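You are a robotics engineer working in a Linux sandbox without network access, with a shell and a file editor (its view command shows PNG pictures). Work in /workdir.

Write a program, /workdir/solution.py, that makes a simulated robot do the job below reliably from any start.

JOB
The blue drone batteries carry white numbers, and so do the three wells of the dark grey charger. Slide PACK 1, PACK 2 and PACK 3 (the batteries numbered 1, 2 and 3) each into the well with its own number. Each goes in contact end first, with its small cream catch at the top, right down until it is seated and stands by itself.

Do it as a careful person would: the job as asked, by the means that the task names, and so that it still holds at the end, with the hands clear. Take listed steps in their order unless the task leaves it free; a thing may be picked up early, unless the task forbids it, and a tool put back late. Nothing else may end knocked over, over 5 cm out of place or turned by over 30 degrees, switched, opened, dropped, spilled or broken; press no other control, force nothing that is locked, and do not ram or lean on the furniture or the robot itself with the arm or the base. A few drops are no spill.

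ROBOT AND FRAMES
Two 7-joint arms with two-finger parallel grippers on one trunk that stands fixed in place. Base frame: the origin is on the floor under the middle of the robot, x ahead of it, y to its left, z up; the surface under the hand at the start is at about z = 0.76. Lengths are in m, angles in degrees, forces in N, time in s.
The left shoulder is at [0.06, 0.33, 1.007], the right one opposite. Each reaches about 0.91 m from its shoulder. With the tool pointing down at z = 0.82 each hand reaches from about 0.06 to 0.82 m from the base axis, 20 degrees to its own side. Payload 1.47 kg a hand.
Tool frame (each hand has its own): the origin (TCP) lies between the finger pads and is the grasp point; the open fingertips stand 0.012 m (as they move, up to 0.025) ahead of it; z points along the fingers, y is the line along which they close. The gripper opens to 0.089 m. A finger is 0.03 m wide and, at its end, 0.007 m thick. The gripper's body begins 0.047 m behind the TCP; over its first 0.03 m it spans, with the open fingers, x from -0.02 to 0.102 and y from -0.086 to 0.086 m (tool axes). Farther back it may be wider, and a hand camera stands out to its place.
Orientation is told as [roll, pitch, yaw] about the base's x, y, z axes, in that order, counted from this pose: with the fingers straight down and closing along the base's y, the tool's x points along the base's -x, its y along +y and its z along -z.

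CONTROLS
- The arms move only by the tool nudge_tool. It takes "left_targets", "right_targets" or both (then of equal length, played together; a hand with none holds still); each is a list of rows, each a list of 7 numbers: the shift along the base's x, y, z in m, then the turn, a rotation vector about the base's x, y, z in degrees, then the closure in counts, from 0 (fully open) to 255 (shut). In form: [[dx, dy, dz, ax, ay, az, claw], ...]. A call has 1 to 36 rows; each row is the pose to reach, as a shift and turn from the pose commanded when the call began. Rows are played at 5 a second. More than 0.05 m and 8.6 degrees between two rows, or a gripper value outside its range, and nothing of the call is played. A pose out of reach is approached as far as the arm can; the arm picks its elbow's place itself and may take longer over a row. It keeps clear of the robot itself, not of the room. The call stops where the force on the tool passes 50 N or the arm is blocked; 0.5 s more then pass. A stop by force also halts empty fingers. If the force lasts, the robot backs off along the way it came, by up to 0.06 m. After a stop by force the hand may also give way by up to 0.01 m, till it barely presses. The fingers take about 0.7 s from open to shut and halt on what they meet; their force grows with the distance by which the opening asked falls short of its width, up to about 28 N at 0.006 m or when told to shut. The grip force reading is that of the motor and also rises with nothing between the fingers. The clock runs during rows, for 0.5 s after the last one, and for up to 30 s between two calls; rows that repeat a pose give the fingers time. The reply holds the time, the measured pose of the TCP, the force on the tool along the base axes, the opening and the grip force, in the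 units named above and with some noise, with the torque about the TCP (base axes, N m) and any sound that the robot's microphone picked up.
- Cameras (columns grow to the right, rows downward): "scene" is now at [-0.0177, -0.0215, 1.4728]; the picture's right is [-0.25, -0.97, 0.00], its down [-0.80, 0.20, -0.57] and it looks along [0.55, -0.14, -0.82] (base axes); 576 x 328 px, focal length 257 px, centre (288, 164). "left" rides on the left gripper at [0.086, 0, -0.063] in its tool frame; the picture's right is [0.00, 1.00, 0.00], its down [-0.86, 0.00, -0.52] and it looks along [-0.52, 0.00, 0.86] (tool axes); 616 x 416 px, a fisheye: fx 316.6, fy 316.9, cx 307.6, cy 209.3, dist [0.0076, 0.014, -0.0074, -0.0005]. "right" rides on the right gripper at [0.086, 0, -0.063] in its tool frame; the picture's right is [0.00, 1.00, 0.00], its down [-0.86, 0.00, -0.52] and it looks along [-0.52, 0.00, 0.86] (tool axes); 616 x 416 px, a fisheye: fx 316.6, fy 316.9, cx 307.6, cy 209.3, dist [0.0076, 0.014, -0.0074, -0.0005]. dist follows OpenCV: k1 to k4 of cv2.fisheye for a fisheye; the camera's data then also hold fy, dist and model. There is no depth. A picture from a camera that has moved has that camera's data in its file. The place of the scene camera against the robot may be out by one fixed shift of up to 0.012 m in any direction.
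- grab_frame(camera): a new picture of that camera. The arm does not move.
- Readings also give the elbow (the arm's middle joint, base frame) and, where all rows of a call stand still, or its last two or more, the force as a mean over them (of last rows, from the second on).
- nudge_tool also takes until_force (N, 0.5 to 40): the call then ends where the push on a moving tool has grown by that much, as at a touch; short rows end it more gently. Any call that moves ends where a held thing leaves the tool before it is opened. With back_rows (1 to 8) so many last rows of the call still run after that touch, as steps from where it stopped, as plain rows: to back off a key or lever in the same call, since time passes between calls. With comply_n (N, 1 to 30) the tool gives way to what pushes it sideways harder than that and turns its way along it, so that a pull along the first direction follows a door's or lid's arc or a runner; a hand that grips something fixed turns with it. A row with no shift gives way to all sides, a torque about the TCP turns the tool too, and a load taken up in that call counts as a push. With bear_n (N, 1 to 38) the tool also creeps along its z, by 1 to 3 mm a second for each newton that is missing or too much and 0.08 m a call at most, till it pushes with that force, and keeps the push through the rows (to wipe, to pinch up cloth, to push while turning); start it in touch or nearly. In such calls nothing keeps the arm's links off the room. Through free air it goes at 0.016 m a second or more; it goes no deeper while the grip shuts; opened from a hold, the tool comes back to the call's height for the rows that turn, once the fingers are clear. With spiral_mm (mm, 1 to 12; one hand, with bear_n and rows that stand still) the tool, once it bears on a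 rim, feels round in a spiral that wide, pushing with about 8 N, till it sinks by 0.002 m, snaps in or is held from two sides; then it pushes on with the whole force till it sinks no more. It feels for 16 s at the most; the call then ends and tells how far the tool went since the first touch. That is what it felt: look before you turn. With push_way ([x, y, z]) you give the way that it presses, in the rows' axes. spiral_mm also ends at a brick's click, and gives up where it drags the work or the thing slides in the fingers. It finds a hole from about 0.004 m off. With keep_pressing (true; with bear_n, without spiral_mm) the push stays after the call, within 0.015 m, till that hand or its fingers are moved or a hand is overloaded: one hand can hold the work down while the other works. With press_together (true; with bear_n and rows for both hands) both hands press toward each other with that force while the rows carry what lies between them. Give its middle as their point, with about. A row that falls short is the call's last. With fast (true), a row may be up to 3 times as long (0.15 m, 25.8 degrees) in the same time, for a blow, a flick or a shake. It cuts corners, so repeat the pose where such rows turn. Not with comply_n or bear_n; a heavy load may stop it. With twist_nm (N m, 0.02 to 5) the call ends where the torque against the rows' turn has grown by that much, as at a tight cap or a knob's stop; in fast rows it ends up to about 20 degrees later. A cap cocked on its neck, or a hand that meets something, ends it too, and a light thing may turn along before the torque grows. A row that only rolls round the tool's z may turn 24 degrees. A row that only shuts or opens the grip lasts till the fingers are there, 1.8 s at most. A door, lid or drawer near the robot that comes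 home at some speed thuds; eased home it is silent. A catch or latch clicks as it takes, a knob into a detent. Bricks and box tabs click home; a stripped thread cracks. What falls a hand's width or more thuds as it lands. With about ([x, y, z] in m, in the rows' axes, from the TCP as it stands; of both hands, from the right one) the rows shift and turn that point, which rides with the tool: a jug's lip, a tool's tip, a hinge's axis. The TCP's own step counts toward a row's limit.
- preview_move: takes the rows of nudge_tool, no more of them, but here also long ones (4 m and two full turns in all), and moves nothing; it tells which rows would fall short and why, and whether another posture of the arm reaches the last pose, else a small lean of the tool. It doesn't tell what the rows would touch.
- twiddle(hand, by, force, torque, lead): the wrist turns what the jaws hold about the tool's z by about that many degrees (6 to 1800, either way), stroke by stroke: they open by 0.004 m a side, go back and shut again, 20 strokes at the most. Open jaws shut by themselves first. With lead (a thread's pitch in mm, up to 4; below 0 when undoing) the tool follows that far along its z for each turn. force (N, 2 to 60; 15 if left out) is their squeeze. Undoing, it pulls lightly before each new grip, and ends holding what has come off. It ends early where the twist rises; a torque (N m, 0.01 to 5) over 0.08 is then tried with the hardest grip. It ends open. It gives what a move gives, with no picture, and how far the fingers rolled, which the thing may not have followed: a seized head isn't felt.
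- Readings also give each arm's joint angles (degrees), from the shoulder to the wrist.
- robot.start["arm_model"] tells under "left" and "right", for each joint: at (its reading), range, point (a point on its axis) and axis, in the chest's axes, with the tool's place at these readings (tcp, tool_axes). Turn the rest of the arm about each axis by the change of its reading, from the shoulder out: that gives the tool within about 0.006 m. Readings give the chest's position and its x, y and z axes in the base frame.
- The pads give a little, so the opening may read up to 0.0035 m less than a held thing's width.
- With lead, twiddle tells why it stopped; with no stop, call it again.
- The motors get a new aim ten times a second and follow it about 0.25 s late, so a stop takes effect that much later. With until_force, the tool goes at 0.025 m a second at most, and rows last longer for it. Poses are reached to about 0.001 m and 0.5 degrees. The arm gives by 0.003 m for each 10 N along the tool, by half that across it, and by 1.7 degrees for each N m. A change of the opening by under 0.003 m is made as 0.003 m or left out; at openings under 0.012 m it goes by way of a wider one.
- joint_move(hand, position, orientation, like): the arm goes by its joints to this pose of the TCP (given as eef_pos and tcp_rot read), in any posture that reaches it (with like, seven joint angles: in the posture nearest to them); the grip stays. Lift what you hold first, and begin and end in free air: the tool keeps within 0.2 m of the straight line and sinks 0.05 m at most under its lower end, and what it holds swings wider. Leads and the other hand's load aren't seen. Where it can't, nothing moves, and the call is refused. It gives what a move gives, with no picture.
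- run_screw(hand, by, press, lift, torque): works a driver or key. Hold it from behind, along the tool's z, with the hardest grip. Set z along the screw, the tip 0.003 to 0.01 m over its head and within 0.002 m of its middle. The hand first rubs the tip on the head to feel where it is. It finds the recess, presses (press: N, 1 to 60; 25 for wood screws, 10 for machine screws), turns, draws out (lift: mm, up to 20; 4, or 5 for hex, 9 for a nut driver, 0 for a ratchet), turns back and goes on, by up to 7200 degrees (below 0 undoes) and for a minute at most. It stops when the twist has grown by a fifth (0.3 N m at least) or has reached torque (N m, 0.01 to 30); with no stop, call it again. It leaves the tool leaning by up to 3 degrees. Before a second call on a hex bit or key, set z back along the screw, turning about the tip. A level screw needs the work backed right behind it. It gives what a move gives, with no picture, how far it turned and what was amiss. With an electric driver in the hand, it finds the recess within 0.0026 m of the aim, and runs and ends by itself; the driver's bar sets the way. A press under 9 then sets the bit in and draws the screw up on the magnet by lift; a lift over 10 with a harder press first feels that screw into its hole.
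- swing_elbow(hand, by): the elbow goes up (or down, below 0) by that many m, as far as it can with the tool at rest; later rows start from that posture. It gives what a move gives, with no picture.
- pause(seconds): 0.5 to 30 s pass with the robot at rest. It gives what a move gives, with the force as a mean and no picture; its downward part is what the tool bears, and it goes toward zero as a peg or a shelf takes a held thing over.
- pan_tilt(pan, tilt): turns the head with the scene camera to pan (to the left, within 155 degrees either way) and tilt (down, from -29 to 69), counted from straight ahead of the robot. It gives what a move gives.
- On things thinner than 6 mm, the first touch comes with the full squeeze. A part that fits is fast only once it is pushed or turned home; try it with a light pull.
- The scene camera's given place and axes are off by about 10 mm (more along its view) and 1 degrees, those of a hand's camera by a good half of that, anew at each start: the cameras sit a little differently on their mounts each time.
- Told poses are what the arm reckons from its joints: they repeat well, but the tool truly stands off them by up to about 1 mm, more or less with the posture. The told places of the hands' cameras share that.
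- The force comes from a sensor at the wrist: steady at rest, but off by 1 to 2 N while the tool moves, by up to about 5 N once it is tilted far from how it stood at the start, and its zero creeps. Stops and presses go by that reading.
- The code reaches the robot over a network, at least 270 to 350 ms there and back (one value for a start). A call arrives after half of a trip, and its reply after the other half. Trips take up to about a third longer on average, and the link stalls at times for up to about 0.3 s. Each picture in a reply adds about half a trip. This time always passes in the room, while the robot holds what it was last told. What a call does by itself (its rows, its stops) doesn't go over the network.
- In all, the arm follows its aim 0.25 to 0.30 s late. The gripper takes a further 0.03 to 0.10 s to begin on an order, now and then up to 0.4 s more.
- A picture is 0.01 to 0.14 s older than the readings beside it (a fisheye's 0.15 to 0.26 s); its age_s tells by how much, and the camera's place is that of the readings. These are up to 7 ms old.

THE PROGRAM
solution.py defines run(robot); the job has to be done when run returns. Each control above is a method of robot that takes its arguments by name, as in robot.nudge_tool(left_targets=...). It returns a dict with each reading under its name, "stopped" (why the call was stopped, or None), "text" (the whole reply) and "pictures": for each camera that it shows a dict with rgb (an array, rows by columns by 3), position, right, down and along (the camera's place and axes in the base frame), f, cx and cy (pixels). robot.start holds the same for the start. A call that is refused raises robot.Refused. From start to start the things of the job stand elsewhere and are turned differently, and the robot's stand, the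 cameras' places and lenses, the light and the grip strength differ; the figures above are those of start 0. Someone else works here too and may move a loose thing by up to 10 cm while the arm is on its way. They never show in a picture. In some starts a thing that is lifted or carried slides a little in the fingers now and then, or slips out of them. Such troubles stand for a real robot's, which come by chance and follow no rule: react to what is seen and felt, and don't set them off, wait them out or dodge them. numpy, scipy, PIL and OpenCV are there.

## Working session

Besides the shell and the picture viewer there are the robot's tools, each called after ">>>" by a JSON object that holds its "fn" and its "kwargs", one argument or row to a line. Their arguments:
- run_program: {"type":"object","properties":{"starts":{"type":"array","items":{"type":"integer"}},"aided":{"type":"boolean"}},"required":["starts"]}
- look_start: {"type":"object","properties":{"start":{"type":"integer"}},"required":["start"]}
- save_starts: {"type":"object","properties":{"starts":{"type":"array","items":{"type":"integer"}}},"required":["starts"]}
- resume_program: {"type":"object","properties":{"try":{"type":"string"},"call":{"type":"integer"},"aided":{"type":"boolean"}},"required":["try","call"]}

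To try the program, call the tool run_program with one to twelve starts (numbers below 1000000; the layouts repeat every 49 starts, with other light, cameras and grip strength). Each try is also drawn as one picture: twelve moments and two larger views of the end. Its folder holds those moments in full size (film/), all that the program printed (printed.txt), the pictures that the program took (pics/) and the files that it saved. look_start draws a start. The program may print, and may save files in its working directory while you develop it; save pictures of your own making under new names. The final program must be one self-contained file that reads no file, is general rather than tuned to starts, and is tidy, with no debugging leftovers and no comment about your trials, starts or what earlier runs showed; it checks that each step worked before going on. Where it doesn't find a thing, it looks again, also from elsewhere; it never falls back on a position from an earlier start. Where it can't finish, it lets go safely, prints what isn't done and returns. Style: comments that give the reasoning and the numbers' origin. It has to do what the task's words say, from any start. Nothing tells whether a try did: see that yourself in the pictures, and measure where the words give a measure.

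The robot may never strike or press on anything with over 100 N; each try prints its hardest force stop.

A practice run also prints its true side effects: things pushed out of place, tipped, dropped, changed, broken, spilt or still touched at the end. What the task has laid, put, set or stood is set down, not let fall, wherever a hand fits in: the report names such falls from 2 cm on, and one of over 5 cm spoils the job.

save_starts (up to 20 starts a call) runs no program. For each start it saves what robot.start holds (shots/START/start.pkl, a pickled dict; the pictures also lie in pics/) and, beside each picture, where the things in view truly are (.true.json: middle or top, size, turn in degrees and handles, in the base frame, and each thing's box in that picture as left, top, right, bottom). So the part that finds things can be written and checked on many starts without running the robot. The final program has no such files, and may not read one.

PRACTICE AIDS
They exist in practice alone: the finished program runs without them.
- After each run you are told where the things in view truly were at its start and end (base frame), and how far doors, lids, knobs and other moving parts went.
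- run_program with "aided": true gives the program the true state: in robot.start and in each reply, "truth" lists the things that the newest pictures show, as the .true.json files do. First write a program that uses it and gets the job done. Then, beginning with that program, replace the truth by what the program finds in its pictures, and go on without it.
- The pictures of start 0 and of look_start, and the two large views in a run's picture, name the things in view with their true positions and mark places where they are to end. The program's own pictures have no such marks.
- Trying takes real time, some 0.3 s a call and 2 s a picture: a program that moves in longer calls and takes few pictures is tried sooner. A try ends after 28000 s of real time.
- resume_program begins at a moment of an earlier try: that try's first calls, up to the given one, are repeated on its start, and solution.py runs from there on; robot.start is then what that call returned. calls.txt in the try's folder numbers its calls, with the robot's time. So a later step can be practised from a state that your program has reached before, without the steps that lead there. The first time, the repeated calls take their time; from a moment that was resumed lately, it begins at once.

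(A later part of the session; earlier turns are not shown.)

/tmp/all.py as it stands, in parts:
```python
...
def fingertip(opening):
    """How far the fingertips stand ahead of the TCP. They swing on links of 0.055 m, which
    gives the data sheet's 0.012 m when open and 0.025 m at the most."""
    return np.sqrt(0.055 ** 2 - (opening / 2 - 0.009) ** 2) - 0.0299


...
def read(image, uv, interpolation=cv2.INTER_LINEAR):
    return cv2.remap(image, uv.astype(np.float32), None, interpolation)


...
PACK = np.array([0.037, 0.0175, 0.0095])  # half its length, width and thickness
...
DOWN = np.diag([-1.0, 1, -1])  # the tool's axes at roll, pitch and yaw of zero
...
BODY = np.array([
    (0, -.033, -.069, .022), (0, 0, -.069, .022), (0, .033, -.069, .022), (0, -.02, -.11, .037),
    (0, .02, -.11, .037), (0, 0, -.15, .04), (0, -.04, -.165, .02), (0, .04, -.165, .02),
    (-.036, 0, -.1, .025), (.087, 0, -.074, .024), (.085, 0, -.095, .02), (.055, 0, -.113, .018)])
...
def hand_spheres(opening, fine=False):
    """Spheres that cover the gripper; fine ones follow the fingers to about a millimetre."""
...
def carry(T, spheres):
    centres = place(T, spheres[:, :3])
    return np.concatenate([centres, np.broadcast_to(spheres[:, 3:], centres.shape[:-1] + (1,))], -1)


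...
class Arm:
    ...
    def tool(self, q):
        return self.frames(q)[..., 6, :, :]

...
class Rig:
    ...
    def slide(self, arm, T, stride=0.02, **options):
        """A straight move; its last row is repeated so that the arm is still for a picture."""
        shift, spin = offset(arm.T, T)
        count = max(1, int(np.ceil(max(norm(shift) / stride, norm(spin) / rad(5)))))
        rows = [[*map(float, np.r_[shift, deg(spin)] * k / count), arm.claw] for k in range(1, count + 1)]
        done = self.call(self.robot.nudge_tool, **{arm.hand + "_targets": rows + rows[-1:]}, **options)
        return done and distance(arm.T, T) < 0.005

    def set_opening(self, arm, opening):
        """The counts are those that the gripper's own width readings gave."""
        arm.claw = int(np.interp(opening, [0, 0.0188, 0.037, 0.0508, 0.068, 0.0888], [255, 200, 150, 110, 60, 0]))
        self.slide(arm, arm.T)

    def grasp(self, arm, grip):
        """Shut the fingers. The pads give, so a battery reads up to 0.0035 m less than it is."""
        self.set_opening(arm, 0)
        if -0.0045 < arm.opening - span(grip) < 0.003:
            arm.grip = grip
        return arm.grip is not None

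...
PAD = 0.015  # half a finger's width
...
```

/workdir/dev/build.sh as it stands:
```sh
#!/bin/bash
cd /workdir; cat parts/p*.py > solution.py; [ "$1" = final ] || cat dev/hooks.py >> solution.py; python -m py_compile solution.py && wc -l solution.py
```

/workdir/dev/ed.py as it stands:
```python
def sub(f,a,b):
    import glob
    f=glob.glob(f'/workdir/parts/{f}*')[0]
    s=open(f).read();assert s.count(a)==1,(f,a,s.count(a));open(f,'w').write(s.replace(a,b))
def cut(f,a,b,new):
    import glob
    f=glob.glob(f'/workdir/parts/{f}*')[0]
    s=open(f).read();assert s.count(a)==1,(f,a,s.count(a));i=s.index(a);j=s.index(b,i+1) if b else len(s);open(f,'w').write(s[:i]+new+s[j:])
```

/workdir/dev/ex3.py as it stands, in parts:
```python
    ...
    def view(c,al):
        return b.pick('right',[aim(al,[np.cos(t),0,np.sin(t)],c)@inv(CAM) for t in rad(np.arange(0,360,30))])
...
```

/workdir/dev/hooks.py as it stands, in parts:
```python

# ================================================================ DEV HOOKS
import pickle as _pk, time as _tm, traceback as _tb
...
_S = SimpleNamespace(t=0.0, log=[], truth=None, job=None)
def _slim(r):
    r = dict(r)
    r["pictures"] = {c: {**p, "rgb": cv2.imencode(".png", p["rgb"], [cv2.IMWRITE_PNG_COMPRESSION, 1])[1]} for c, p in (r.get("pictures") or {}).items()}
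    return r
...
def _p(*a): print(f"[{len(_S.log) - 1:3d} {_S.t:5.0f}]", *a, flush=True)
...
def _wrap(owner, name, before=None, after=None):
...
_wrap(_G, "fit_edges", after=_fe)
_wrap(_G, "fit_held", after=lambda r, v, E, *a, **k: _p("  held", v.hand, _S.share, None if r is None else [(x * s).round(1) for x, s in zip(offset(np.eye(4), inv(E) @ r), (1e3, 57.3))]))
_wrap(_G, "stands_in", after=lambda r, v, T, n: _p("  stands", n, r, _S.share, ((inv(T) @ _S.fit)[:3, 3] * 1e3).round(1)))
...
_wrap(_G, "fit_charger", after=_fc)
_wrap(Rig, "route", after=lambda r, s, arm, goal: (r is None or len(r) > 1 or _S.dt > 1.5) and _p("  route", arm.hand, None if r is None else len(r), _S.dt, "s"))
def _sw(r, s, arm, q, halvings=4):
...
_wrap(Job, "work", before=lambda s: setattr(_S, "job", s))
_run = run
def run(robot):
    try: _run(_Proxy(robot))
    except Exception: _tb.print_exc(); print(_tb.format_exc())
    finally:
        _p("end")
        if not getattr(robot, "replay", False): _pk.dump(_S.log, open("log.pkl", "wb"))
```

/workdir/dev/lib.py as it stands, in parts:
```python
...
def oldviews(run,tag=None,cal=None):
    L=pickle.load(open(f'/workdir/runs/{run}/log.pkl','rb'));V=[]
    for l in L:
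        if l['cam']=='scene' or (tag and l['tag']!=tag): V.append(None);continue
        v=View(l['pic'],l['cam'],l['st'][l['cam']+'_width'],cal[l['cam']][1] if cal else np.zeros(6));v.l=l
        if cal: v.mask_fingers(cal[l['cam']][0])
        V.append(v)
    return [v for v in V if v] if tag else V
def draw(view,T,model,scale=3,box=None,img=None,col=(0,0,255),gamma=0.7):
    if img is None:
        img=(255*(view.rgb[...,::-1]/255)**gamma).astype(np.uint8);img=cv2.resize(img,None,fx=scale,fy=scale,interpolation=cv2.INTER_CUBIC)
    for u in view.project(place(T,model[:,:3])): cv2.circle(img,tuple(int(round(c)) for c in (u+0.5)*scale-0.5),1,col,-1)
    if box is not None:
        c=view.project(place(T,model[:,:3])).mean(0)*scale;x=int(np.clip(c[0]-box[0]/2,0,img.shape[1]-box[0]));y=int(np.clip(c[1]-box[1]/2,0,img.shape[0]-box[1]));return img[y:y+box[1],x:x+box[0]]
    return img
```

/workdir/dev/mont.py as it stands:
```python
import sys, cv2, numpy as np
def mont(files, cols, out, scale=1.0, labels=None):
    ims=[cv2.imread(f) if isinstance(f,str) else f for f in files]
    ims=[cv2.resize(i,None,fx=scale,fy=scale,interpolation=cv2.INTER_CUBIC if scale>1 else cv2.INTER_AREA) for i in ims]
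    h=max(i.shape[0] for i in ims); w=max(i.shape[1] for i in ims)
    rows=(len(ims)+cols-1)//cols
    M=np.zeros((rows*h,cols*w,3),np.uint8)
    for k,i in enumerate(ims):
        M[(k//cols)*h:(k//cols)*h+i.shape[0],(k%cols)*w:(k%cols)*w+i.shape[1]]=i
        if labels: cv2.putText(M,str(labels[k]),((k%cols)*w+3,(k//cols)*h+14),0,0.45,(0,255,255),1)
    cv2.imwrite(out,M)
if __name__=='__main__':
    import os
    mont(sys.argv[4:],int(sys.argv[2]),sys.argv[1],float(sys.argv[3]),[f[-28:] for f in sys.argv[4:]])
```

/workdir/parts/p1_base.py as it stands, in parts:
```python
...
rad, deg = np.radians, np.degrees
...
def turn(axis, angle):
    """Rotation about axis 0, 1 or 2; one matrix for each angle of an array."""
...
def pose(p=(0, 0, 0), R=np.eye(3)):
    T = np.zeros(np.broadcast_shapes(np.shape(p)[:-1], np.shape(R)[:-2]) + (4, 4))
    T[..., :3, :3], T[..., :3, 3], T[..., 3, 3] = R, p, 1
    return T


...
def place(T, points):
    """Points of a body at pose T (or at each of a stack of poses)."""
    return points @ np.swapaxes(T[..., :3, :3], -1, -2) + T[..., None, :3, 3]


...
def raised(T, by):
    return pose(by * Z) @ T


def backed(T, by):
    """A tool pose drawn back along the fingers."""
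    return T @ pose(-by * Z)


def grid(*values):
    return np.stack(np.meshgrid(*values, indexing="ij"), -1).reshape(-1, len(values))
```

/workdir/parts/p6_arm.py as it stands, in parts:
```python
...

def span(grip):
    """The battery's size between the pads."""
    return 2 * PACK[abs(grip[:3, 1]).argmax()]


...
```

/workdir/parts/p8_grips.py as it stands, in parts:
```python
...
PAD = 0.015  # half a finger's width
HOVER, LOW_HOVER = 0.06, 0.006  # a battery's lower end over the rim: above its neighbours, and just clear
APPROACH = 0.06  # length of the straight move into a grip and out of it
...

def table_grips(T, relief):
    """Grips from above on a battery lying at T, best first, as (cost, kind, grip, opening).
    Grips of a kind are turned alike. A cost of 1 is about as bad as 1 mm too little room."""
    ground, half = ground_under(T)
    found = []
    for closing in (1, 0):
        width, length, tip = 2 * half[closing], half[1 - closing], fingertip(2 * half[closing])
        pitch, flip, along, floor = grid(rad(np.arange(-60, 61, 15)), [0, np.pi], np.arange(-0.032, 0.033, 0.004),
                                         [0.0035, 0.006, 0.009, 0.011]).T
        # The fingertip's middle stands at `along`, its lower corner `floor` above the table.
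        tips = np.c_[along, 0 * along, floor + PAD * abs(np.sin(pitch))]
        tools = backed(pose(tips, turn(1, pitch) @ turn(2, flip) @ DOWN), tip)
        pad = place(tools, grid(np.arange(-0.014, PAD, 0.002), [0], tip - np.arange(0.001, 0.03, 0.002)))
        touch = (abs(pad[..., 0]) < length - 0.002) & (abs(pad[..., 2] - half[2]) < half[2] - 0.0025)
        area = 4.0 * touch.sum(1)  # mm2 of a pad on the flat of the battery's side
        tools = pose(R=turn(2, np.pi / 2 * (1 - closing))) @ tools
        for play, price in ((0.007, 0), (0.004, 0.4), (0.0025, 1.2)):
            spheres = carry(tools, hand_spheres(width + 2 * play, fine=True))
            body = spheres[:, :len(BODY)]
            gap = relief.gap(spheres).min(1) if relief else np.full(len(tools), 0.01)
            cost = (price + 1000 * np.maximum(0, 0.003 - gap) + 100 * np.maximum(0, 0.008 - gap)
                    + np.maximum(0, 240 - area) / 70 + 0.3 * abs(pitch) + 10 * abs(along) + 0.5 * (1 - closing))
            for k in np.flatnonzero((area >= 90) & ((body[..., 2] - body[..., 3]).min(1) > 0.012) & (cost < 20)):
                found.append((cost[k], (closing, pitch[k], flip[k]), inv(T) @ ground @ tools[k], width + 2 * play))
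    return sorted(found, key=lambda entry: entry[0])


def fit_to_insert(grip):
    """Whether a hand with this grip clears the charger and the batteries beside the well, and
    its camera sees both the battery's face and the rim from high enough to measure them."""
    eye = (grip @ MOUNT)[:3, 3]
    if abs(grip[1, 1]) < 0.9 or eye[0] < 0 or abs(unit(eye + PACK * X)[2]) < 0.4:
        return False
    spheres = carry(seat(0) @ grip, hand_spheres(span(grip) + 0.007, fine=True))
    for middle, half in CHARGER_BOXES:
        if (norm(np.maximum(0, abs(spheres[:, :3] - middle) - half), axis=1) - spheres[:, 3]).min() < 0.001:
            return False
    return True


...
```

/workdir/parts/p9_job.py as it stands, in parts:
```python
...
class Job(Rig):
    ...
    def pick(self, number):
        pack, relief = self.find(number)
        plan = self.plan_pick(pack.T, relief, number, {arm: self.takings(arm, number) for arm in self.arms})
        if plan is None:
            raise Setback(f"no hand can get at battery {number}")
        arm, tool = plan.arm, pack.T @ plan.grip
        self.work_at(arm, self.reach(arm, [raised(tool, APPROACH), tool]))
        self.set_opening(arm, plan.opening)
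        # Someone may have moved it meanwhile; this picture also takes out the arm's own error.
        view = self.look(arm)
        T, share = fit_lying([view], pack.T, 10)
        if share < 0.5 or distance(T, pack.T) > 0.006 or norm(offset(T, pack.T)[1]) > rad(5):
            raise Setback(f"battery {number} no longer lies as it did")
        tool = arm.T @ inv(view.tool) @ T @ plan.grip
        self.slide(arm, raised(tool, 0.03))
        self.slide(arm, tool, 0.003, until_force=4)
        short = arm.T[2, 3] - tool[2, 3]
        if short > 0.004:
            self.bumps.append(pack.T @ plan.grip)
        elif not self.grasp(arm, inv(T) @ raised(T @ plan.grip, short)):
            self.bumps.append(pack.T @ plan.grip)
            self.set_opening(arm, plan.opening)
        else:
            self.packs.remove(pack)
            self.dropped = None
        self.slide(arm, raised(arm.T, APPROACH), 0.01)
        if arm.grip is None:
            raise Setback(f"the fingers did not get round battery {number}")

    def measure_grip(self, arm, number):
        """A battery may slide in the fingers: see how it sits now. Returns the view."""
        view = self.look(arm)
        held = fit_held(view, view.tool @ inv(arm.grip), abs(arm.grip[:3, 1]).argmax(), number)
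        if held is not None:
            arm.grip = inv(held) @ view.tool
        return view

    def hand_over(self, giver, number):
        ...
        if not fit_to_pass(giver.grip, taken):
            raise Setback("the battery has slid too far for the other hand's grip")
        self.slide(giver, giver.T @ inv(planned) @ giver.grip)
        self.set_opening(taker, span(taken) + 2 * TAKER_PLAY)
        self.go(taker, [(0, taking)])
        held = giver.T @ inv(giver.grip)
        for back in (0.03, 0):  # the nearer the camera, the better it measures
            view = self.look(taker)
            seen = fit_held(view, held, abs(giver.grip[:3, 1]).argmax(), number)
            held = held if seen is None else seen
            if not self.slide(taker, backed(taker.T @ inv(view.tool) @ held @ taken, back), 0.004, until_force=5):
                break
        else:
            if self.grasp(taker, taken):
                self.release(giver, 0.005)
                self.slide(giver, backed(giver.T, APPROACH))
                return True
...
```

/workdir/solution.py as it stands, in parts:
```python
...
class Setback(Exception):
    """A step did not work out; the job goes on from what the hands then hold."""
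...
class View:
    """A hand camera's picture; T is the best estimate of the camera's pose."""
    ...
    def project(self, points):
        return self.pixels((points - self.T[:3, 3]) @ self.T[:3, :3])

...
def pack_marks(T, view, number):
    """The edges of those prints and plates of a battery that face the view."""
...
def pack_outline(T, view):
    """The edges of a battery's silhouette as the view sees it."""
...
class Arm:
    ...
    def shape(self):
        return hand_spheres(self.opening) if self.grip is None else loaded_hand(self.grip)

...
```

View /workdir/v/a.png

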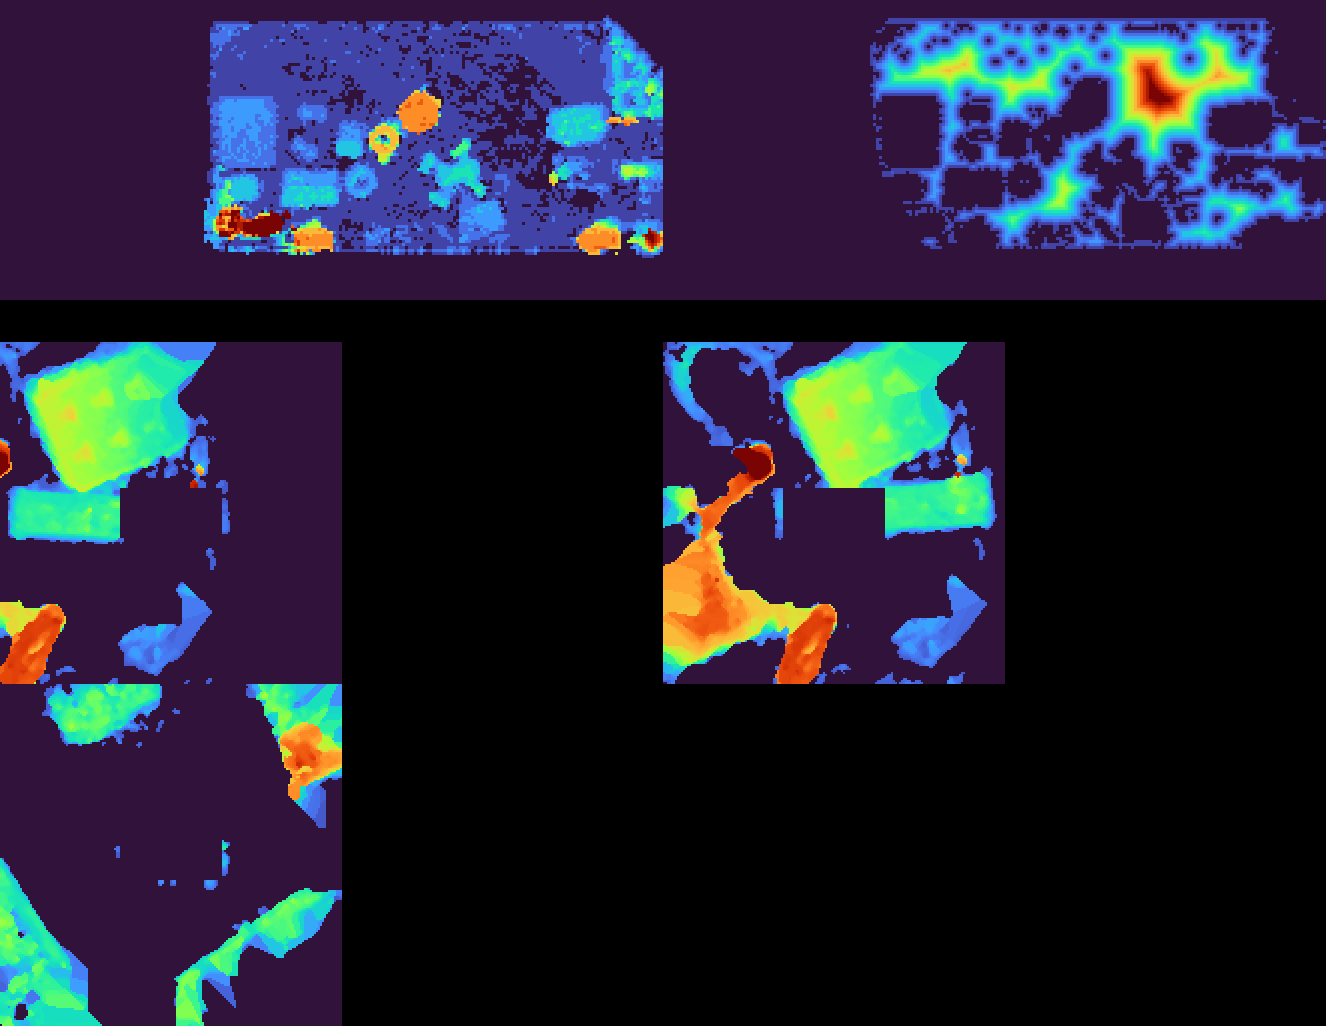

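```bash
cd /workdir; python - <<'E'
exec(open('/workdir/dev/ed.py').read())
sub('p8','''def table_grips(T''','''def contact(grips, closing):
    """The mm2 of a pad that lie on the flat of the battery's side, for a grip or a stack."""
    pad = grid(np.arange(-0.014, PAD, 0.002), [0], fingertip(2 * PACK[closing]) - np.arange(0.001, 0.03, 0.002))
    return 4.0 * np.delete(abs(place(grips, pad)) < PACK - 0.0025, closing, -1).all(-1).sum(-1)


def table_grips(T''')
cut('p8','    for closing in (1, 0):','    return sorted(found','''    for lengthwise in (0, 1):
        width = 2 * half[1 - lengthwise]
        pitch, flip, along, floor = grid(rad(np.arange(-60, 61, 15)), [0, np.pi], np.arange(-0.032, 0.033, 0.004),
                                         [0.0035, 0.006, 0.009, 0.011]).T
        # The fingertip's middle stands at `along`, its lower corner `floor` above the table.
        tips = np.c_[along, 0 * along, floor + PAD * abs(np.sin(pitch))]
        tools = backed(pose(tips, turn(1, pitch) @ turn(2, flip) @ DOWN), fingertip(width))
        tools = pose(R=turn(2, np.pi / 2 * lengthwise)) @ tools
        grips = inv(T) @ ground @ tools
        area = contact(grips, closing_axis(grips[0]))
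        for play, price in ((0.007, 0), (0.004, 0.4), (0.0025, 1.2)):
            spheres = carry(tools, hand_spheres(width + 2 * play, fine=True))
            body = spheres[:, :len(BODY)]
            gap = relief.gap(spheres).min(1) if relief else np.full(len(tools), 0.01)
            cost = (price + 1000 * np.maximum(0, 0.003 - gap) + 100 * np.maximum(0, 0.008 - gap)
                    + np.maximum(0, 240 - area) / 70 + 0.3 * abs(pitch) + 10 * abs(along) + 0.5 * lengthwise)
            for k in np.flatnonzero((area >= LEAST_CONTACT) & ((body[..., 2] - body[..., 3]).min(1) > 0.012) & (cost < 20)):
                found.append((cost[k], (lengthwise, pitch[k], flip[k]), grips[k], width + 2 * play))
''')
sub('p8','''HOVER, LOW_HOVER =''','''LEAST_CONTACT = 90  # mm2: a strip 0.003 m high across the pad, or a corner of 0.013 m
HOVER, LOW_HOVER =''')
sub('p8','abs(grip[1, 1]) < 0.9','closing_axis(grip) != 1')
sub('p6','''def span(grip):
    """The battery's size between the pads."""
    return 2 * PACK[abs(grip[:3, 1]).argmax()]
''','''def closing_axis(grip):
    return abs(grip[:3, 1]).argmax()


def span(grip):
    """The battery's size between the pads."""
    return 2 * PACK[closing_axis(grip)]
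''')
sub('p9','abs(arm.grip[:3, 1]).argmax()','closing_axis(arm.grip)')
sub('p9','abs(giver.grip[:3, 1]).argmax()','closing_axis(giver.grip)')
cut('p9','        self.slide(arm, tool, 0.003, until_force=4)','            self.set_opening(arm, plan.opening)\n        else','''        if not self.slide(arm, tool, 0.002, until_force=4):
            self.slide(arm, raised(arm.T, 0.0015))  # off whatever a finger has landed on
        grip = inv(T) @ raised(T @ plan.grip, arm.T[2, 3] - tool[2, 3])
        if contact(grip, closing_axis(grip)) < LEAST_CONTACT or not self.grasp(arm, grip):
            self.bumps.append(pack.T @ plan.grip)
''')
E
dev/build.sh; python /tmp/a4.py | grep plan
```

```text
1790 solution.py
[ -1     0] plan 2 right cost 4.1 fin 2.4 open 0.0430 p[-12.    0.   23.9] z[ 0. -0. -1.] x[-1. -0. -0.] gap 2.5 takings {'left': [0.9, 0.9], 'right': [0.5, 0.8]} 0.4 s
[ -1     0] plan 1 right cost 5.1 fin 2.0 open 0.0430 p[-28.   -0.   23.9] z[-0.  0. -1.] x[-1.  0.  0.] gap 2.2 takings {'left': [0.5, 0.7], 'right': [0.5, 0.7]} 0.1 s
[ -1     0] plan 3 left cost 4.5 fin 3.6 open 0.0490 p[-8.   0.  23.9] z[-0. -0. -1.] x[-1. -0.  0.] gap 5.0 takings {'left': [1.0, 1.4], 'right': [2.1]} 1.0 s
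```

>>> {"fn": "run_program", "kwargs": {
  "starts": [16],
  "aided": true
}}

```text
start 16: the program ran to its end; ended at 1103 s after 657 calls; force stops 0; side effects: none; picture: runs/011_start16/film.png
truly, at the start (base frame, m): drone battery middle [0.699, 0.085, 0.769], turned -124.0 degrees; right charger well top [0.54, 0.122, 0.77], turned 90.0 degrees; drone battery middle [0.424, -0.456, 0.769], turned 178.0 degrees; middle charger well top [0.54, 0.07, 0.77], turned 90.0 degrees; drone battery middle [0.502, -0.458, 0.769], turned 174.0 degrees; left charger well top [0.54, 0.018, 0.77], turned 90.0 degrees; plain right-hand rear propeller middle [0.527, -0.363, 0.802], turned to 0.0 degrees (shut 0.0, open 360.0); plain right-hand rear propeller middle [0.527, -0.364, 0.8], turned to 0.0 degrees (shut 0.0, open 360.0); printed propeller packet middle [0.437, -0.295, 0.765], turned -143.0 degrees; plain right-hand purple-tipped propeller middle [0.431, -0.296, 0.763], turned 47.0 degrees; plain right-hand purple-tipped propeller middle [0.427, -0.29, 0.762], turned 42.0 degrees; dotted left-hand purple-tipped propeller middle [0.435, -0.304, 0.762], turned -137.0 degrees; dotted left-hand green-tipped propeller middle [0.475, -0.309, 0.761], turned 36.0 degrees; rear right drone motor middle [0.518, -0.38, 0.794], turned to 0.0 degrees (shut 0.0, open 360.0); dotted left-hand green-tipped propeller middle [0.487, -0.315, 0.761], turned 28.0 degrees; black phone middle [0.41, -0.19, 0.764], turned -177.0 degrees
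truly, at the end (base frame, m): drone battery middle [0.539, 0.122, 0.807], turned 168.0 degrees; right charger well top [0.539, 0.123, 0.77], turned 90.0 degrees; drone battery middle [0.491, -0.215, 0.769], turned 166.0 degrees; middle charger well top [0.54, 0.071, 0.77], turned 90.0 degrees; drone battery middle [0.54, 0.018, 0.807], turned 30.0 degrees; left charger well top [0.54, 0.019, 0.77], turned 90.0 degrees; pencil middle [0.422, 0.346, 0.849], turned -30.0 degrees; pen middle [0.45, 0.358, 0.835], turned -89.0 degrees; spray bottle trigger middle [0.446, 0.184, 0.985], turned to -0.0 degrees (shut 0.0, open 20.0); pen middle [0.425, 0.316, 0.835], turned 28.0 degrees; pen middle [0.474, 0.345, 0.835], turned -151.0 degrees; pencil middle [0.477, 0.314, 0.849], turned 151.0 degrees; marker pen middle [0.447, 0.313, 0.831], turned -163.0 degrees; black usb lead middle [0.464, -0.667, 0.762]; pen pot middle [0.449, 0.33, 0.809], turned 90.0 degrees; black usb plug middle [0.461, -0.742, 0.764], turned -50.0 degrees
truly, parts that move: plain right-hand rear propeller turns from 0 (shut) to 360 (open) degrees: 0 at the start, 0 to 0 on the way, 0 at the end; plain right-hand rear propeller turns from 0 (shut) to 360 (open) degrees: 0 at the start, 0 to 0 on the way, 0 at the end; rear right drone motor turns from 0 (shut) to 360 (open) degrees: 0 at the start, 0 to 0 on the way, 0 at the end; spray bottle trigger turns from 0 (shut) to 20 (open) degrees: -0 at the start, -0 to -0 on the way, -0 at the end; plain right-hand rear propeller turns from 0 (shut) to 360 (open) degrees: 0 at the start, 0 to 0 on the way, 0 at the end; STORE button slides from 0 (shut) to 2 (open) mm: -0 at the start, -0 to -0 on the way, -0 at the end; CHARGE button slides from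 0 (shut) to 2 (open) mm: -0 at the start, -0 to -0 on the way, -0 at the end; TEST button slides from 0 (shut) to 2 (open) mm: -0 at the start, -0 to -0 on the way, -0 at the end
ks
battery 2: battery 2 is not where it was looked for
[414   729]   route right 2 0.0 s
[420   738]   route right 2 0.0 s
[436   760] packs (0.823,0.064,84.1,up1 s0.85 #4 0.96+0.22)
[436   760] charger None
[444   775] inspected left [0.823 0.064] eye [ 0.02 -0.01  0.18] 1.6 s
[444   775] packs (0.821,0.060,83.9,up1 s0.88 #4 0.95+0.36)
battery 2: battery 2 is not where it was looked for
[444   775]   route left 2 0.0 s
[450   786]   route left 2 0.0 s
[461   801]   route left 2 0.0 s
[467   809]   route right 2 0.0 s
[473   816]   route right 3 0.0 s
[485   833]   route right 2 0.0 s
[491   842] packs (0.823,0.064,84.2,up1 s0.90 #4 0.96+0.26)
[491   842] charger (array([0.5424, 0.074 , 0.7963]), 90.5)
[491   842]   route left 2 0.1 s
[499   861] inspected left [0.823 0.064] eye [ 0.02 -0.01  0.18] 1.6 s
[499   861] packs (0.821,0.060,83.9,up1 s0.89 #4 0.96+0.37)
battery 2: battery 2 is not where it was looked for
[510   879]   posture off left [-8. -1.  8.  0. -2. -0.  1.] [ 14.   6. -40.  98.  32.  41. -42.]
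[519   890]   route right 2 0.1 s
[521   896]   posture off right [ 9.  5. -3.  1. -9. -3.  7.] [-14. -67.  35. 134.  26.  69.  12.]
[535   912]   route right 2 0.0 s
[541   919] packs (0.823,0.064,83.8,up1 s0.92 #4 0.96+0.26)
[541   919] charger (array([0.5427, 0.0738, 0.7971]), 90.6)
[549   938] inspected left [0.823 0.064] eye [ 0.02 -0.01  0.18] 1.6 s
[549   938] packs (0.821,0.060,83.9,up1 s0.88 #4 0.96+0.37)
battery 2: battery 2 is not where it was looked for
[569   965]   route right 2 0.0 s
[575   974]   route right 2 0.0 s
[591   996] packs (0.824,0.064,84.0,up1 s0.89 #4 0.96+0.25)
[591   996] charger (array([0.5413, 0.0754, 0.7968]), 88.4)
[599  1012] inspected left [0.824 0.064] eye [ 0.02 -0.01  0.18] 1.5 s
[599  1012] packs (0.821,0.060,84.0,up1 s0.89 #4 0.96+0.37)
battery 2: battery 2 is not where it was looked for
[599  1012]   route left 2 0.0 s
[605  1022]   route left 2 0.0 s
[616  1038]   route left 3 0.0 s
[623  1047]   route right 2 0.0 s
[629  1054]   route right 3 0.0 s
[641  1069]   route right 2 0.0 s
[647  1078] packs (0.823,0.064,84.0,up1 s0.92 #4 0.94+0.26)
[647  1078] charger (array([0.5415, 0.0744, 0.7961]), 90.1)
[647  1078]   route left 2 0.1 s
[655  1097] inspected left [0.823 0.064] eye [ 0.02 -0.01  0.18] 1.7 s
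[655  1097] packs (0.821,0.061,84.0,up1 s0.87 #4 0.96+0.39)
battery 2: battery 2 is not where it was looked for
[655  1097]   route left 2 0.0 s
not done: batteries [2] are not in their wells
[657  1103] end
```

```bash
cd /workdir; grep -v "route .* [23] 0\.[01] s" runs/011_start16/printed.txt | head -90 | cut -c1-230
```

```text
[  2     4]   route left None 0.1 s
[ 36    54]   posture off right [-10.  -1.  10.   0.  -2.  -0.   1.] [ 14.   6. -40.  98.  32.  41. -42.]
[ 46    66] calib ('right', array([-0.2,  0.6,  2. ]), array([-0. ,  0.6,  1.7]), array([-0.33, -0.23,  0.02])) ('left', array([ 2.5, -0.2,  9.2]), array([ 2.3, -0.1,  9.4]), array([ 0.02, -0.23,  0.44]))
[ 46    66] packs (0.821,0.065,83.9,up1 s0.89 #4 0.96+0.29) (0.701,0.089,-124.0,up1 s0.87 #3 0.90+0.08) (0.504,-0.455,174.5,up1 s0.83 #3 0.89+0.01) (0.426,-0.454,177.8,up1 s0.80 #2 0.82+0.03)
[ 46    66] charger (array([0.5416, 0.0731, 0.7974]), 90.1)
[ 54    84] inspected right [0.562 0.073] eye [ 0.02 -0.01  0.18] 1.8 s
[ 54    84] charger (array([0.5403, 0.0708, 0.7961]), 90.1)
[ 54    84] wells {1: -0.052, 2: 0, 3: 0.052}
[ 61    94] inspected right [ 0.504 -0.455] eye [0.01 0.02 0.18] 1.8 s
[ 61    94] packs (0.503,-0.457,174.4,up1 s0.77 #1 0.95+0.20)
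[ 61    94] plan 1 right cost 2.9 fin 1.9 open 0.0490 p[-28.   -0.   18.4] z[-0.  0. -1.] x[-1.  0.  0.] gap 3.7 takings {'left': [0.4, 0.9], 'right': [0.4, 0.8]} 0.1 s
[ 64   101]   pregrasp 0.83 [-0.9  0.2 -0. ] -0.0
[ 67   109]   grasp right True 0.0353
[ 68   111] meeting p[36.4  0.   0. ] z[-1.  0. -0.] x[ 0. -0. -1.] (2.8, array([ 0.57, -0.22,  0.87])) 0.3 s
[ 68   111] meeting p[36.4  0.   0. ] z[-1.  0. -0.] x[-0.  0.  1.] (2.8, array([ 0.54, -0.23,  0.9 ])) 0.3 s
[ 68   111] meeting p[36.1  0.   2.7] z[-0.97  0.   -0.26] x[-0.26  0.    0.97] (2.8, array([ 0.6 , -0.23,  0.86])) 0.3 s
[ 71   116]   held right 0.66 [array([ 1.5,  0. , -3.4]), array([-0.1,  2.2, -0.1])]
[ 77   126]   held left 0.35 None
[ 79   130]   held left 0.4 None
[ 81   135]   grasp left True 0.0353
[ 83   138] insert 1 left p[36.4  0.   0. ] z[-1.  0. -0.] x[ 0. -0. -1.] 0.8
[ 84   141]   route left None 1.6 s
[ 84   141]   route left None 1.7 s
[ 84   141]   route left 2 0.2 s
[ 85   141] REFUSED joint_move it found no way there; nothing moved
[ 89   154]   held left 0.46 [array([-2.2,  0.2,  7.7]), array([-0.7, -1.7, -0.3])]
[ 89   154]   chfit 0.88 [-3.9  0.3 -0.2] -0.1
[ 91   156]   held left 0.65 [array([-0.1,  0.1,  0.1]), array([-0.4, -0.1, -0.1])]
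[ 91   156]   chfit 0.88 [ 0.2  0.1 -0.5] 0.0
[ 93   159]   held left 0.67 [array([-0.1,  0. ,  0.1]), array([-0.1, -0.2, -0.1])]
[ 93   159]   chfit 0.83 [ 0.7 -0.8 -0.4] 0.1
[ 95   161]   held left 0.67 [array([ 0.1,  0. , -0. ]), array([-0.1,  0.1, -0. ])]
[ 95   161]   chfit 0.85 [-0.1  0.1 -0.4] 0.2
[ 96   166]   stop: nudge_tool stopped in row 19 (left hand): the force on the tool changed by as much as was asked; the commanded pose now lies on the row's line, as far along as t [[0.1, 0.1, 0.0], [0.2, -0.1, 0.0]]
[ 97   167]   lowered True [ 0.3 -0.   1.8] F [-0.2, 0.1, 0.1]
[100   171]   stands 1 True 0.62 [ 1.9  0.2 -0.7]
[111   187] inspected right [ 0.426 -0.454] eye [0.01 0.02 0.18] 2.0 s
[111   187] packs (0.425,-0.455,177.6,up1 s0.77 #2 0.94+0.17)
[111   187] plan 2 right cost 5.9 fin 2.6 open 0.0400 p[-16.   -0.   23.9] z[ 0.  0. -1.] x[-1. -0. -0.] gap 2.0 takings {'left': [1.1, 1.5], 'right': [0.5, 0.9]} 1.3 s
[114   196]   pregrasp 0.9 [-0.2  0.3 -0. ] 0.1
[117   204]   grasp right True 0.0353
[118   206] meeting p[36.1  0.   2.7] z[-0.97  0.   -0.26] x[-0.26  0.    0.97] (3.1, array([ 0.57, -0.23,  0.91])) 0.4 s
[118   206] meeting p[36.4  0.   0. ] z[-1.  0. -0.] x[-0.  0.  1.] (2.2, array([ 0.52, -0.22,  0.84])) 0.3 s
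[118   206] meeting p[36.4  0.   0. ] z[-1.  0. -0.] x[ 0. -0. -1.] (2.7, array([ 0.55, -0.23,  0.87])) 0.3 s
[120   212]   held right 0.39 [array([ 3.3,  0.2, -6.8]), array([0.3, 3.9, 0.1])]
[125   219]   held left 0.37 [array([-5.2, -1.1,  5.5]), array([-0.2, -2.4,  0.2])]
[127   223]   held left 0.57 [array([ 0.1,  0. , -0. ]), array([-0.1,  0.5, -0. ])]
[129   228]   grasp left True 0.0353
[131   231] insert 2 left p[36.1  0.   2.7] z[-0.97  0.   -0.26] x[-0.26  0.    0.97] 0.3
[132   235]   route left 2 0.2 s
[135   239]   held left 0.61 [array([-0.2,  0. , -0.8]), array([-0.5,  0.3, -0. ])]
[135   239]   chfit 0.76 [ 3.3  1.7 -1. ] -0.6
[137   242]   held left 0.54 None
[137   242]   chfit 0.49 [ 0.6  2.2 -2. ] -1.3
[145   254] inspected left [0.559 0.071] eye [ 0.02 -0.01  0.18] 1.8 s
[145   254] charger (array([0.5402, 0.0678, 0.7963]), 89.9)
battery 2: the charger no longer stands as it did
[145   254] insert 2 left p[36.3 -0.   3.7] z[-0.96  0.   -0.26] x[-0.26 -0.01  0.96] 0.3
[148   262]   held left 0.59 [array([-0.1, -0. , -0.2]), array([ 0.2,  0. , -0.1])]
[148   262]   chfit 0.76 [ 3.2  0.9 -0.6] 0.3
[150   265]   held left 0.51 [array([ 0.4, -0. ,  0.9]), array([ 0.1, -2.1,  0.2])]
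[150   265]   chfit 0.52 [ 0.8  2.4 -2. ] -1.6
[152   266]   held left 0.51 None
[152   266]   chfit 0.47 [ 0.  -0.1 -1.8] 0.1
[160   278] inspected left [0.557 0.071] eye [ 0.02 -0.01  0.18] 2.0 s
[160   278] charger (array([0.54  , 0.0678, 0.7966]), 89.8)
battery 2: the charger no longer stands as it did
[160   278] insert 2 left p[36.1  0.1  1.7] z[-0.97  0.   -0.23] x[-0.23 -0.    0.97] 0.3
[163   286]   held left 0.58 [array([-0.2,  0. , -0.8]), array([ 0.3,  1.8, -0.2])]
[163   286]   chfit 0.8 [ 3.4  0.4 -0.9] 0.2
[165   289]   held left 0.47 None
[165   289]   chfit 0.51 [ 0.6  2.5 -1.7] -1.4
[167   291]   held left 0.51 None
[167   291]   chfit 0.45 [ 0.2  0.2 -1.9] 0.0
[175   303] inspected left [0.557 0.071] eye [ 0.02 -0.01  0.18] 2.0 s
[175   303] charger (array([0.5401, 0.068 , 0.7966]), 89.9)
battery 2: the charger no longer stands as it did
[175   303] insert 2 left p[36.3  0.2  3.6] z[-0.97 -0.   -0.26] x[-0.26  0.    0.97] 0.3
[178   311]   held left 0.72 [array([-0.,  0.,  0.]), array([ 0.3, -0.1, -0.1])]
[178   311]   chfit 0.79 [ 3.4  0.6 -1. ] 0.3
[180   314]   held left 0.41 None
[180   314]   chfit 0.46 [ 0.3  2.2 -1.5] -1.4
[189   327] inspected left [0.56  0.071] eye [ 0.02 -0.01  0.18] 2.1 s
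[189   327] charger (array([0.5401, 0.0679, 0.7966]), 89.8)
battery 2: the charger no longer stands as it did
[189   327] insert 2 left p[36.3  0.2  3.6] z[-0.97 -0.01 -0.26] x[-0.26  0.01  0.97] 0.3
[192   335]   held left 0.72 [array([-0.,  0., -0.]), array([ 0.1, -0.2, -0. ])]
[192   335]   chfit 0.8 [ 3.3  0.9 -0.7] 0.2
[194   338]   held left 0.53 None
[194   338]   chfit 0.45 [ 0.4  2.3 -1.6] -1.4
```

View /workdir/runs/011_start16/film.png

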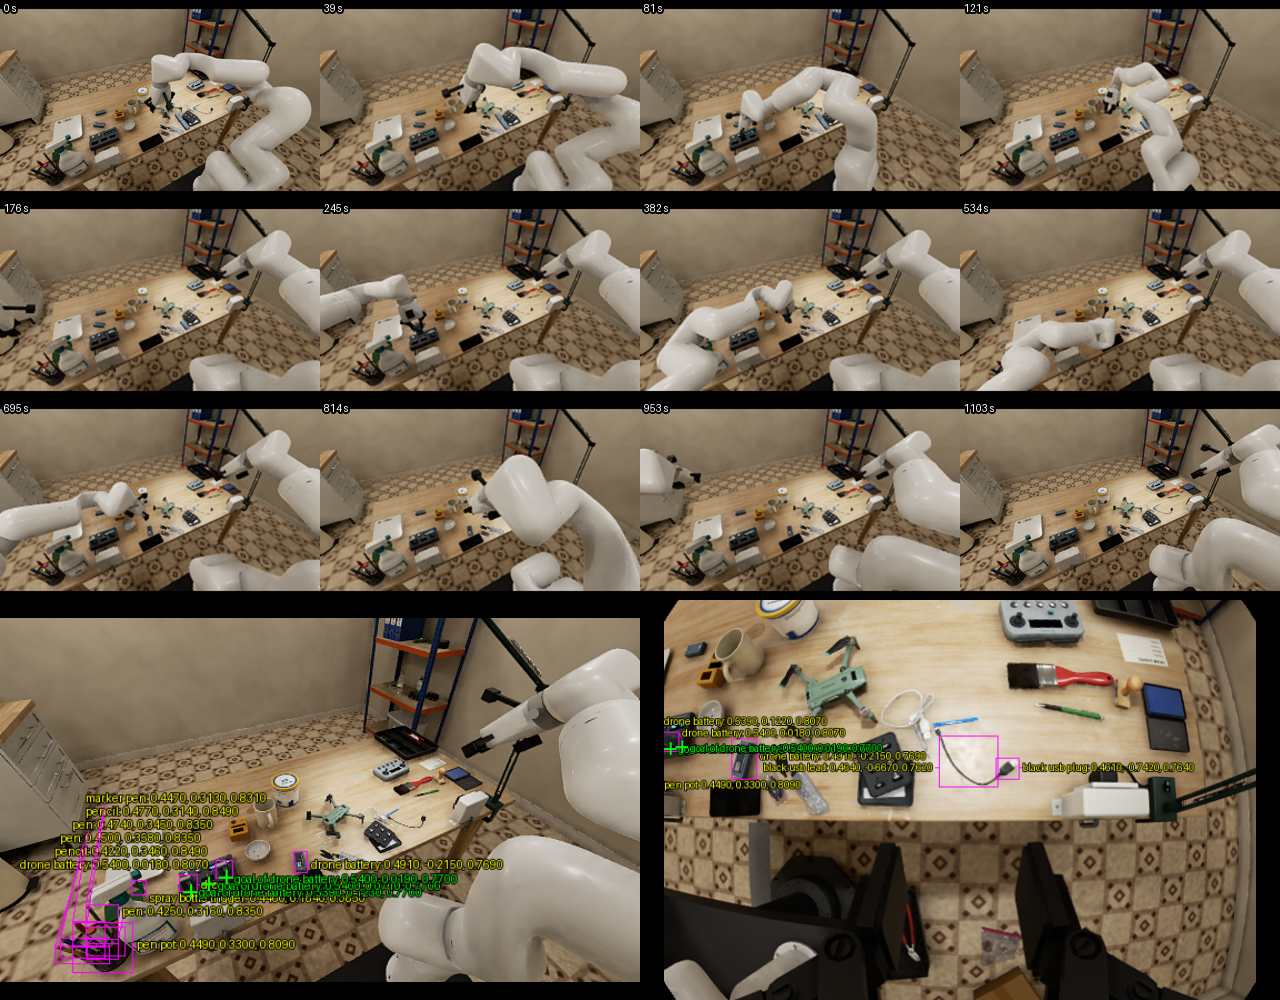

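```bash
cd /workdir; python - <<'E'
s=open('dev/hooks.py').read()
s=s.replace('''_run = run
''','''def _tag(r, s, arm): r.at = len(_S.log) - 1
_wrap(Rig, "look", after=_tag)
def _vs(v): return [_vs(x) for x in v] if isinstance(v, list) else dict(at=v.at, hand=v.hand, opening=v.opening, error=v.error, tool=v.tool, robot=v.robot, free=cv2.imencode(".png", v.free)[1])
_S.cases = []
def _rec(name, only=None):
    def f(r, v, *a, **k):
        if only is None or only(v, *a): _S.cases.append((name, len(_S.log) - 1, _vs(v), copy.deepcopy(a), k, [(p.T, p.score, p.digits) for p in r] if name == "find_packs" else r))
    _wrap(_G, name, after=f)
for _n in ("fit_held", "stands_in", "find_packs", "find_charger", "read_wells"): _rec(_n)
_rec("fit_lying", lambda v, T, reach: len(v) == 1 and reach == 10)
_rec("fit_charger", lambda v, T, f, r, w=None: bool(w))
class _Abort(Exception): pass
_S.setbacks = 0
def _sb(s, *a):
    Exception.__init__(s, *a); _S.setbacks += 1; _p("SETBACK", *a)
    if _S.setbacks > _LIMIT or _S.t > 900: raise _Abort("dev limit")
_LIMIT = 3
Setback.__init__ = _sb
_run = run
''').replace('''    except Exception: _tb.print_exc(); print(_tb.format_exc())''','''    except _Abort: _p("ABORTED")
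    except Exception: print(_tb.format_exc())''').replace('''_pk.dump(_S.log, open("log.pkl", "wb"))''','''_pk.dump(_S.log, open("log.pkl", "wb")); _pk.dump(_S.cases, open("cases.pkl", "wb"))''').replace('(r is None or len(r) > 1 or _S.dt > 1.5)','(r is None or len(r) > 3 or _S.dt > 1.5)')
open('dev/hooks.py','w').write(s)
E
cat >> dev/lib.py <<'E'
def rundir(r): return glob.glob(f'/workdir/runs/{int(r):03d}_*')[0] if not isinstance(r,str) else glob.glob(f'/workdir/runs/{r}*')[0]
_LOGS={}
def getlog(r):
    if r not in _LOGS:
        if len(_LOGS)>2: _LOGS.clear()
        _LOGS[r]=pickle.load(open(rundir(r)+'/log.pkl','rb'))
    return _LOGS[r]
def fat(rep):
    rep=dict(rep);rep['pictures']={c:{**p,'rgb':cv2.imdecode(p['rgb'],1)} for c,p in rep['pictures'].items()};return rep
def mkview(r,d):
    if isinstance(d,list): return [mkview(r,x) for x in d]
    rep=fat(getlog(r)[d['at']][2]);v=View(rep['pictures'][d['hand']],d['hand'],d['opening'],d['error']);v.tool=d['tool'];v.robot=d['robot'];v.free=cv2.imdecode(d['free'],0);v.at=d['at'];v.truth=rep.get('truth');return v
def cases(r,name=None,at=None):
    for c in pickle.load(open(rundir(r)+'/cases.pkl','rb')):
        if (name is None or c[0]==name) and (at is None or c[1] in at): yield SimpleNamespace(name=c[0],at=c[1],v=mkview(r,c[2]),a=c[3],k=c[4],r=c[5],run=r)
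def pic(r,at):
    return list(fat(getlog(r)[at][2])['pictures'].values())[0]['rgb'][...,::-1]
class Stop(BaseException): pass
class Replay:
    replay=True
    class Refused(Exception): pass
    def __init__(s,r,until=1e9): s.L=getlog(r);s.i=0;s.start=fat(s.L[0][2]);s.until=until
    def __getattr__(s,name):
        def f(**kw):
            s.i+=1
            if s.i>s.until or s.i>=len(s.L): raise Stop()
            n,k,rep=s.L[s.i]
            if n!=name: print('DIVERGED',s.i,n,name);raise Stop()
            if isinstance(rep,str): raise s.Refused(rep)
            return fat(rep)
        return f
def replay(r,until=1e9,quiet=True,pre=None):
    """Run the run's own program against its log; returns its globals (job in ['_S'].job)."""
    import io,contextlib
    src=open(rundir(r)+'/solution.py').read().split('# ================================================================ DEV HOOKS')[0]+open('/workdir/dev/hooks.py').read()
    G={};open('/tmp/rep.py','w').write(src);exec(compile(src,'/tmp/rep.py','exec'),G);G['_LIMIT']=99
    if pre: pre(G)
    with contextlib.redirect_stdout(io.StringIO()) if quiet else contextlib.nullcontext():
        try: G['run'](Replay(r,until))
        except Stop: pass
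    return G
def zoom(view,marks,scale=3,box=(600,600),gamma=0.7):
    img=(255*(view.rgb[...,::-1]/255)**gamma).astype(np.uint8);img=cv2.resize(img,None,fx=scale,fy=scale,interpolation=cv2.INTER_CUBIC)
    cs,_=cv2.findContours(cv2.resize(view.free,None,fx=scale,fy=scale,interpolation=0),cv2.RETR_LIST,cv2.CHAIN_APPROX_SIMPLE);cv2.drawContours(img,cs,-1,(255,128,0),1)
    for T,m,col in marks: draw(view,T,m,scale,None,img,col)
    if box is None: return img
    c=view.project(place(marks[0][0],marks[0][1][:,:3])).mean(0)*scale;x=int(np.clip(c[0]-box[0]/2,0,img.shape[1]-box[0]));y=int(np.clip(c[1]-box[1]/2,0,img.shape[0]-box[1]));return img[y:y+box[1],x:x+box[0]]
E
cat > /tmp/a5.py <<'E'
exec(open('/workdir/dev/lib.py').read())
G=replay(11,430);pickle.dump(G['_S'].cases,open(rundir(11)+'/cases.pkl','wb'));print(len(G['_S'].log))
out=[];lab=[]
for c in cases(11,'fit_held',(71,77,79,89,120,125,135,137)):
    E,cl,n=c.a;T=E if c.r is None else c.r
    out.append(zoom(c.v,[(T,pack_marks(T,c.v,n),(0,0,255)),(T,pack_outline(T,c.v),(0,255,0))],3,(450,600)));lab.append((c.at,c.r is not None))
mont(out,4,'v/a.png',labels=lab)
E
python /tmp/a5.py; grep -v "route .* [23] 0\.[01] s" runs/011_start16/printed.txt | sed -n '100,135p' | cut -c1-200
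```

```text
[208   362]   chfit 0.49 [ 0.4  2.6 -1.6] -1.4
[217   375] inspected left [0.559 0.071] eye [ 0.02 -0.01  0.18] 1.8 s
[217   375] charger (array([0.5401, 0.0678, 0.7968]), 89.8)
battery 2: the charger no longer stands as it did
[217   375]   route left 2 0.6 s
[220   382]   held left 0.53 [array([-1.2,  0. , -0.7]), array([-0.2, -0.7,  0.6])]
[224   391] laid down [ 0.54 -0.22] 0.0 0.9 s
[232   401] inspected left [0.701 0.089] eye [-0.01  0.02  0.18] 1.7 s
[232   401] packs (0.820,0.058,84.0,up1 s0.87 #4 0.96+0.36) (0.700,0.084,-124.4,up1 s0.84 #3 0.96+0.20)
[232   401] plan 3 left cost 3.5 fin 0.2 open 0.0490 p[29.2  0.  19.2] z[-0.87 -0.   -0.5 ] x[-0.5   0.    0.87] gap 14.9 takings {'left': [0.9, 1.2], 'right': []} 0.9 s
[236   413]   pregrasp 0.83 [-2.5 -2.6 -0. ] 0.4
[239   421]   grasp left True 0.0353
[240   424] insert 3 left p[29.2  0.  20.1] z[-0.87 -0.   -0.5 ] x[-0.5   0.    0.87] 0.3
[240   424]   route left 2 0.2 s
[243   428]   held left 0.61 [array([-0.2, -0. , -1.6]), array([ 0.1,  5.9, -0.1])]
[243   428]   chfit 0.79 [ 3.2  1.7 -0.5] -0.2
[245   431]   held left 0.62 [array([-0.1,  0. , -0.6]), array([ 0.1,  7.7, -0.4])]
[245   431]   chfit 0.63 [-0.8  4.  -1.8] -0.0
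[247   433]   held left 0.62 [array([-0. , -0. ,  0.4]), array([-0.2, -5.8,  0.3])]
[247   433]   chfit 0.58 [-0.7  1.4 -1.6] -0.0
[249   435]   held left 0.51 None
[249   435]   chfit 0.6 [-0.5  0.1 -2.3] 0.0
[251   437]   held left 0.54 [array([ 0. ,  0. , -0.6]), array([ 0. ,  7.3, -0.4])]
[251   437]   chfit 0.61 [ 0.4 -0.4 -2. ] 0.1
[253   441]   stop: nudge_tool stopped in row 5 (left hand): the force on the tool changed by as much as was asked; the commanded pose now lies on the row's line, as far along as th [[1.4, 0.2, 0.7], 
[254   442]   lowered False [-2.8  0.6 30.5] F [1.0, 0.0, 0.5]
[256   443]   held left 0.63 [array([-0. , -0.1,  0.3]), array([-0.1, -2.1,  0.2])]
[256   443]   chfit 0.62 [-0.4  0.5 -1.5] -0.2
[258   445]   held left 0.57 [array([-0. , -0. ,  0.2]), array([-0.1, -4.7,  0.1])]
[258   445]   chfit 0.6 [ 0.3 -0.1 -1.8] 0.1
[260   447]   held left 0.6 [array([ 0. ,  0. , -0.3]), array([ 0.1,  5.7, -0.1])]
[260   447]   chfit 0.6 [ 0.  -0.7 -2.1] 0.0
[262   450]   held left 0.54 [array([-0.1, -0. ,  0.3]), array([-0.1, -5.6,  0.3])]
[262   450]   chfit 0.59 [-0.3  0.7 -1.8] -0.2
[264   452]   held left 0.63 [array([ 0. , -0.1, -0.3]), array([-0. ,  5.1, -0.2])]
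[264   452]   chfit 0.57 [ 0.4 -0.5 -1.8] 0.1Traceback (most recent call last):
  File "/tmp/a5.py", line 2, in <module>
    G=replay(11,430);pickle.dump(G['_S'].cases,open(rundir(11)+'/cases.pkl','wb'));print(len(G['_S'].log))
  File "<string>", line 61, in replay
  File "<string>", line 44, in __init__
  File "<string>", line 28, in getlog
FileNotFoundError: [Errno 2] No such file or directory: '/workdir/runs/011_start16/log.pkl'
```

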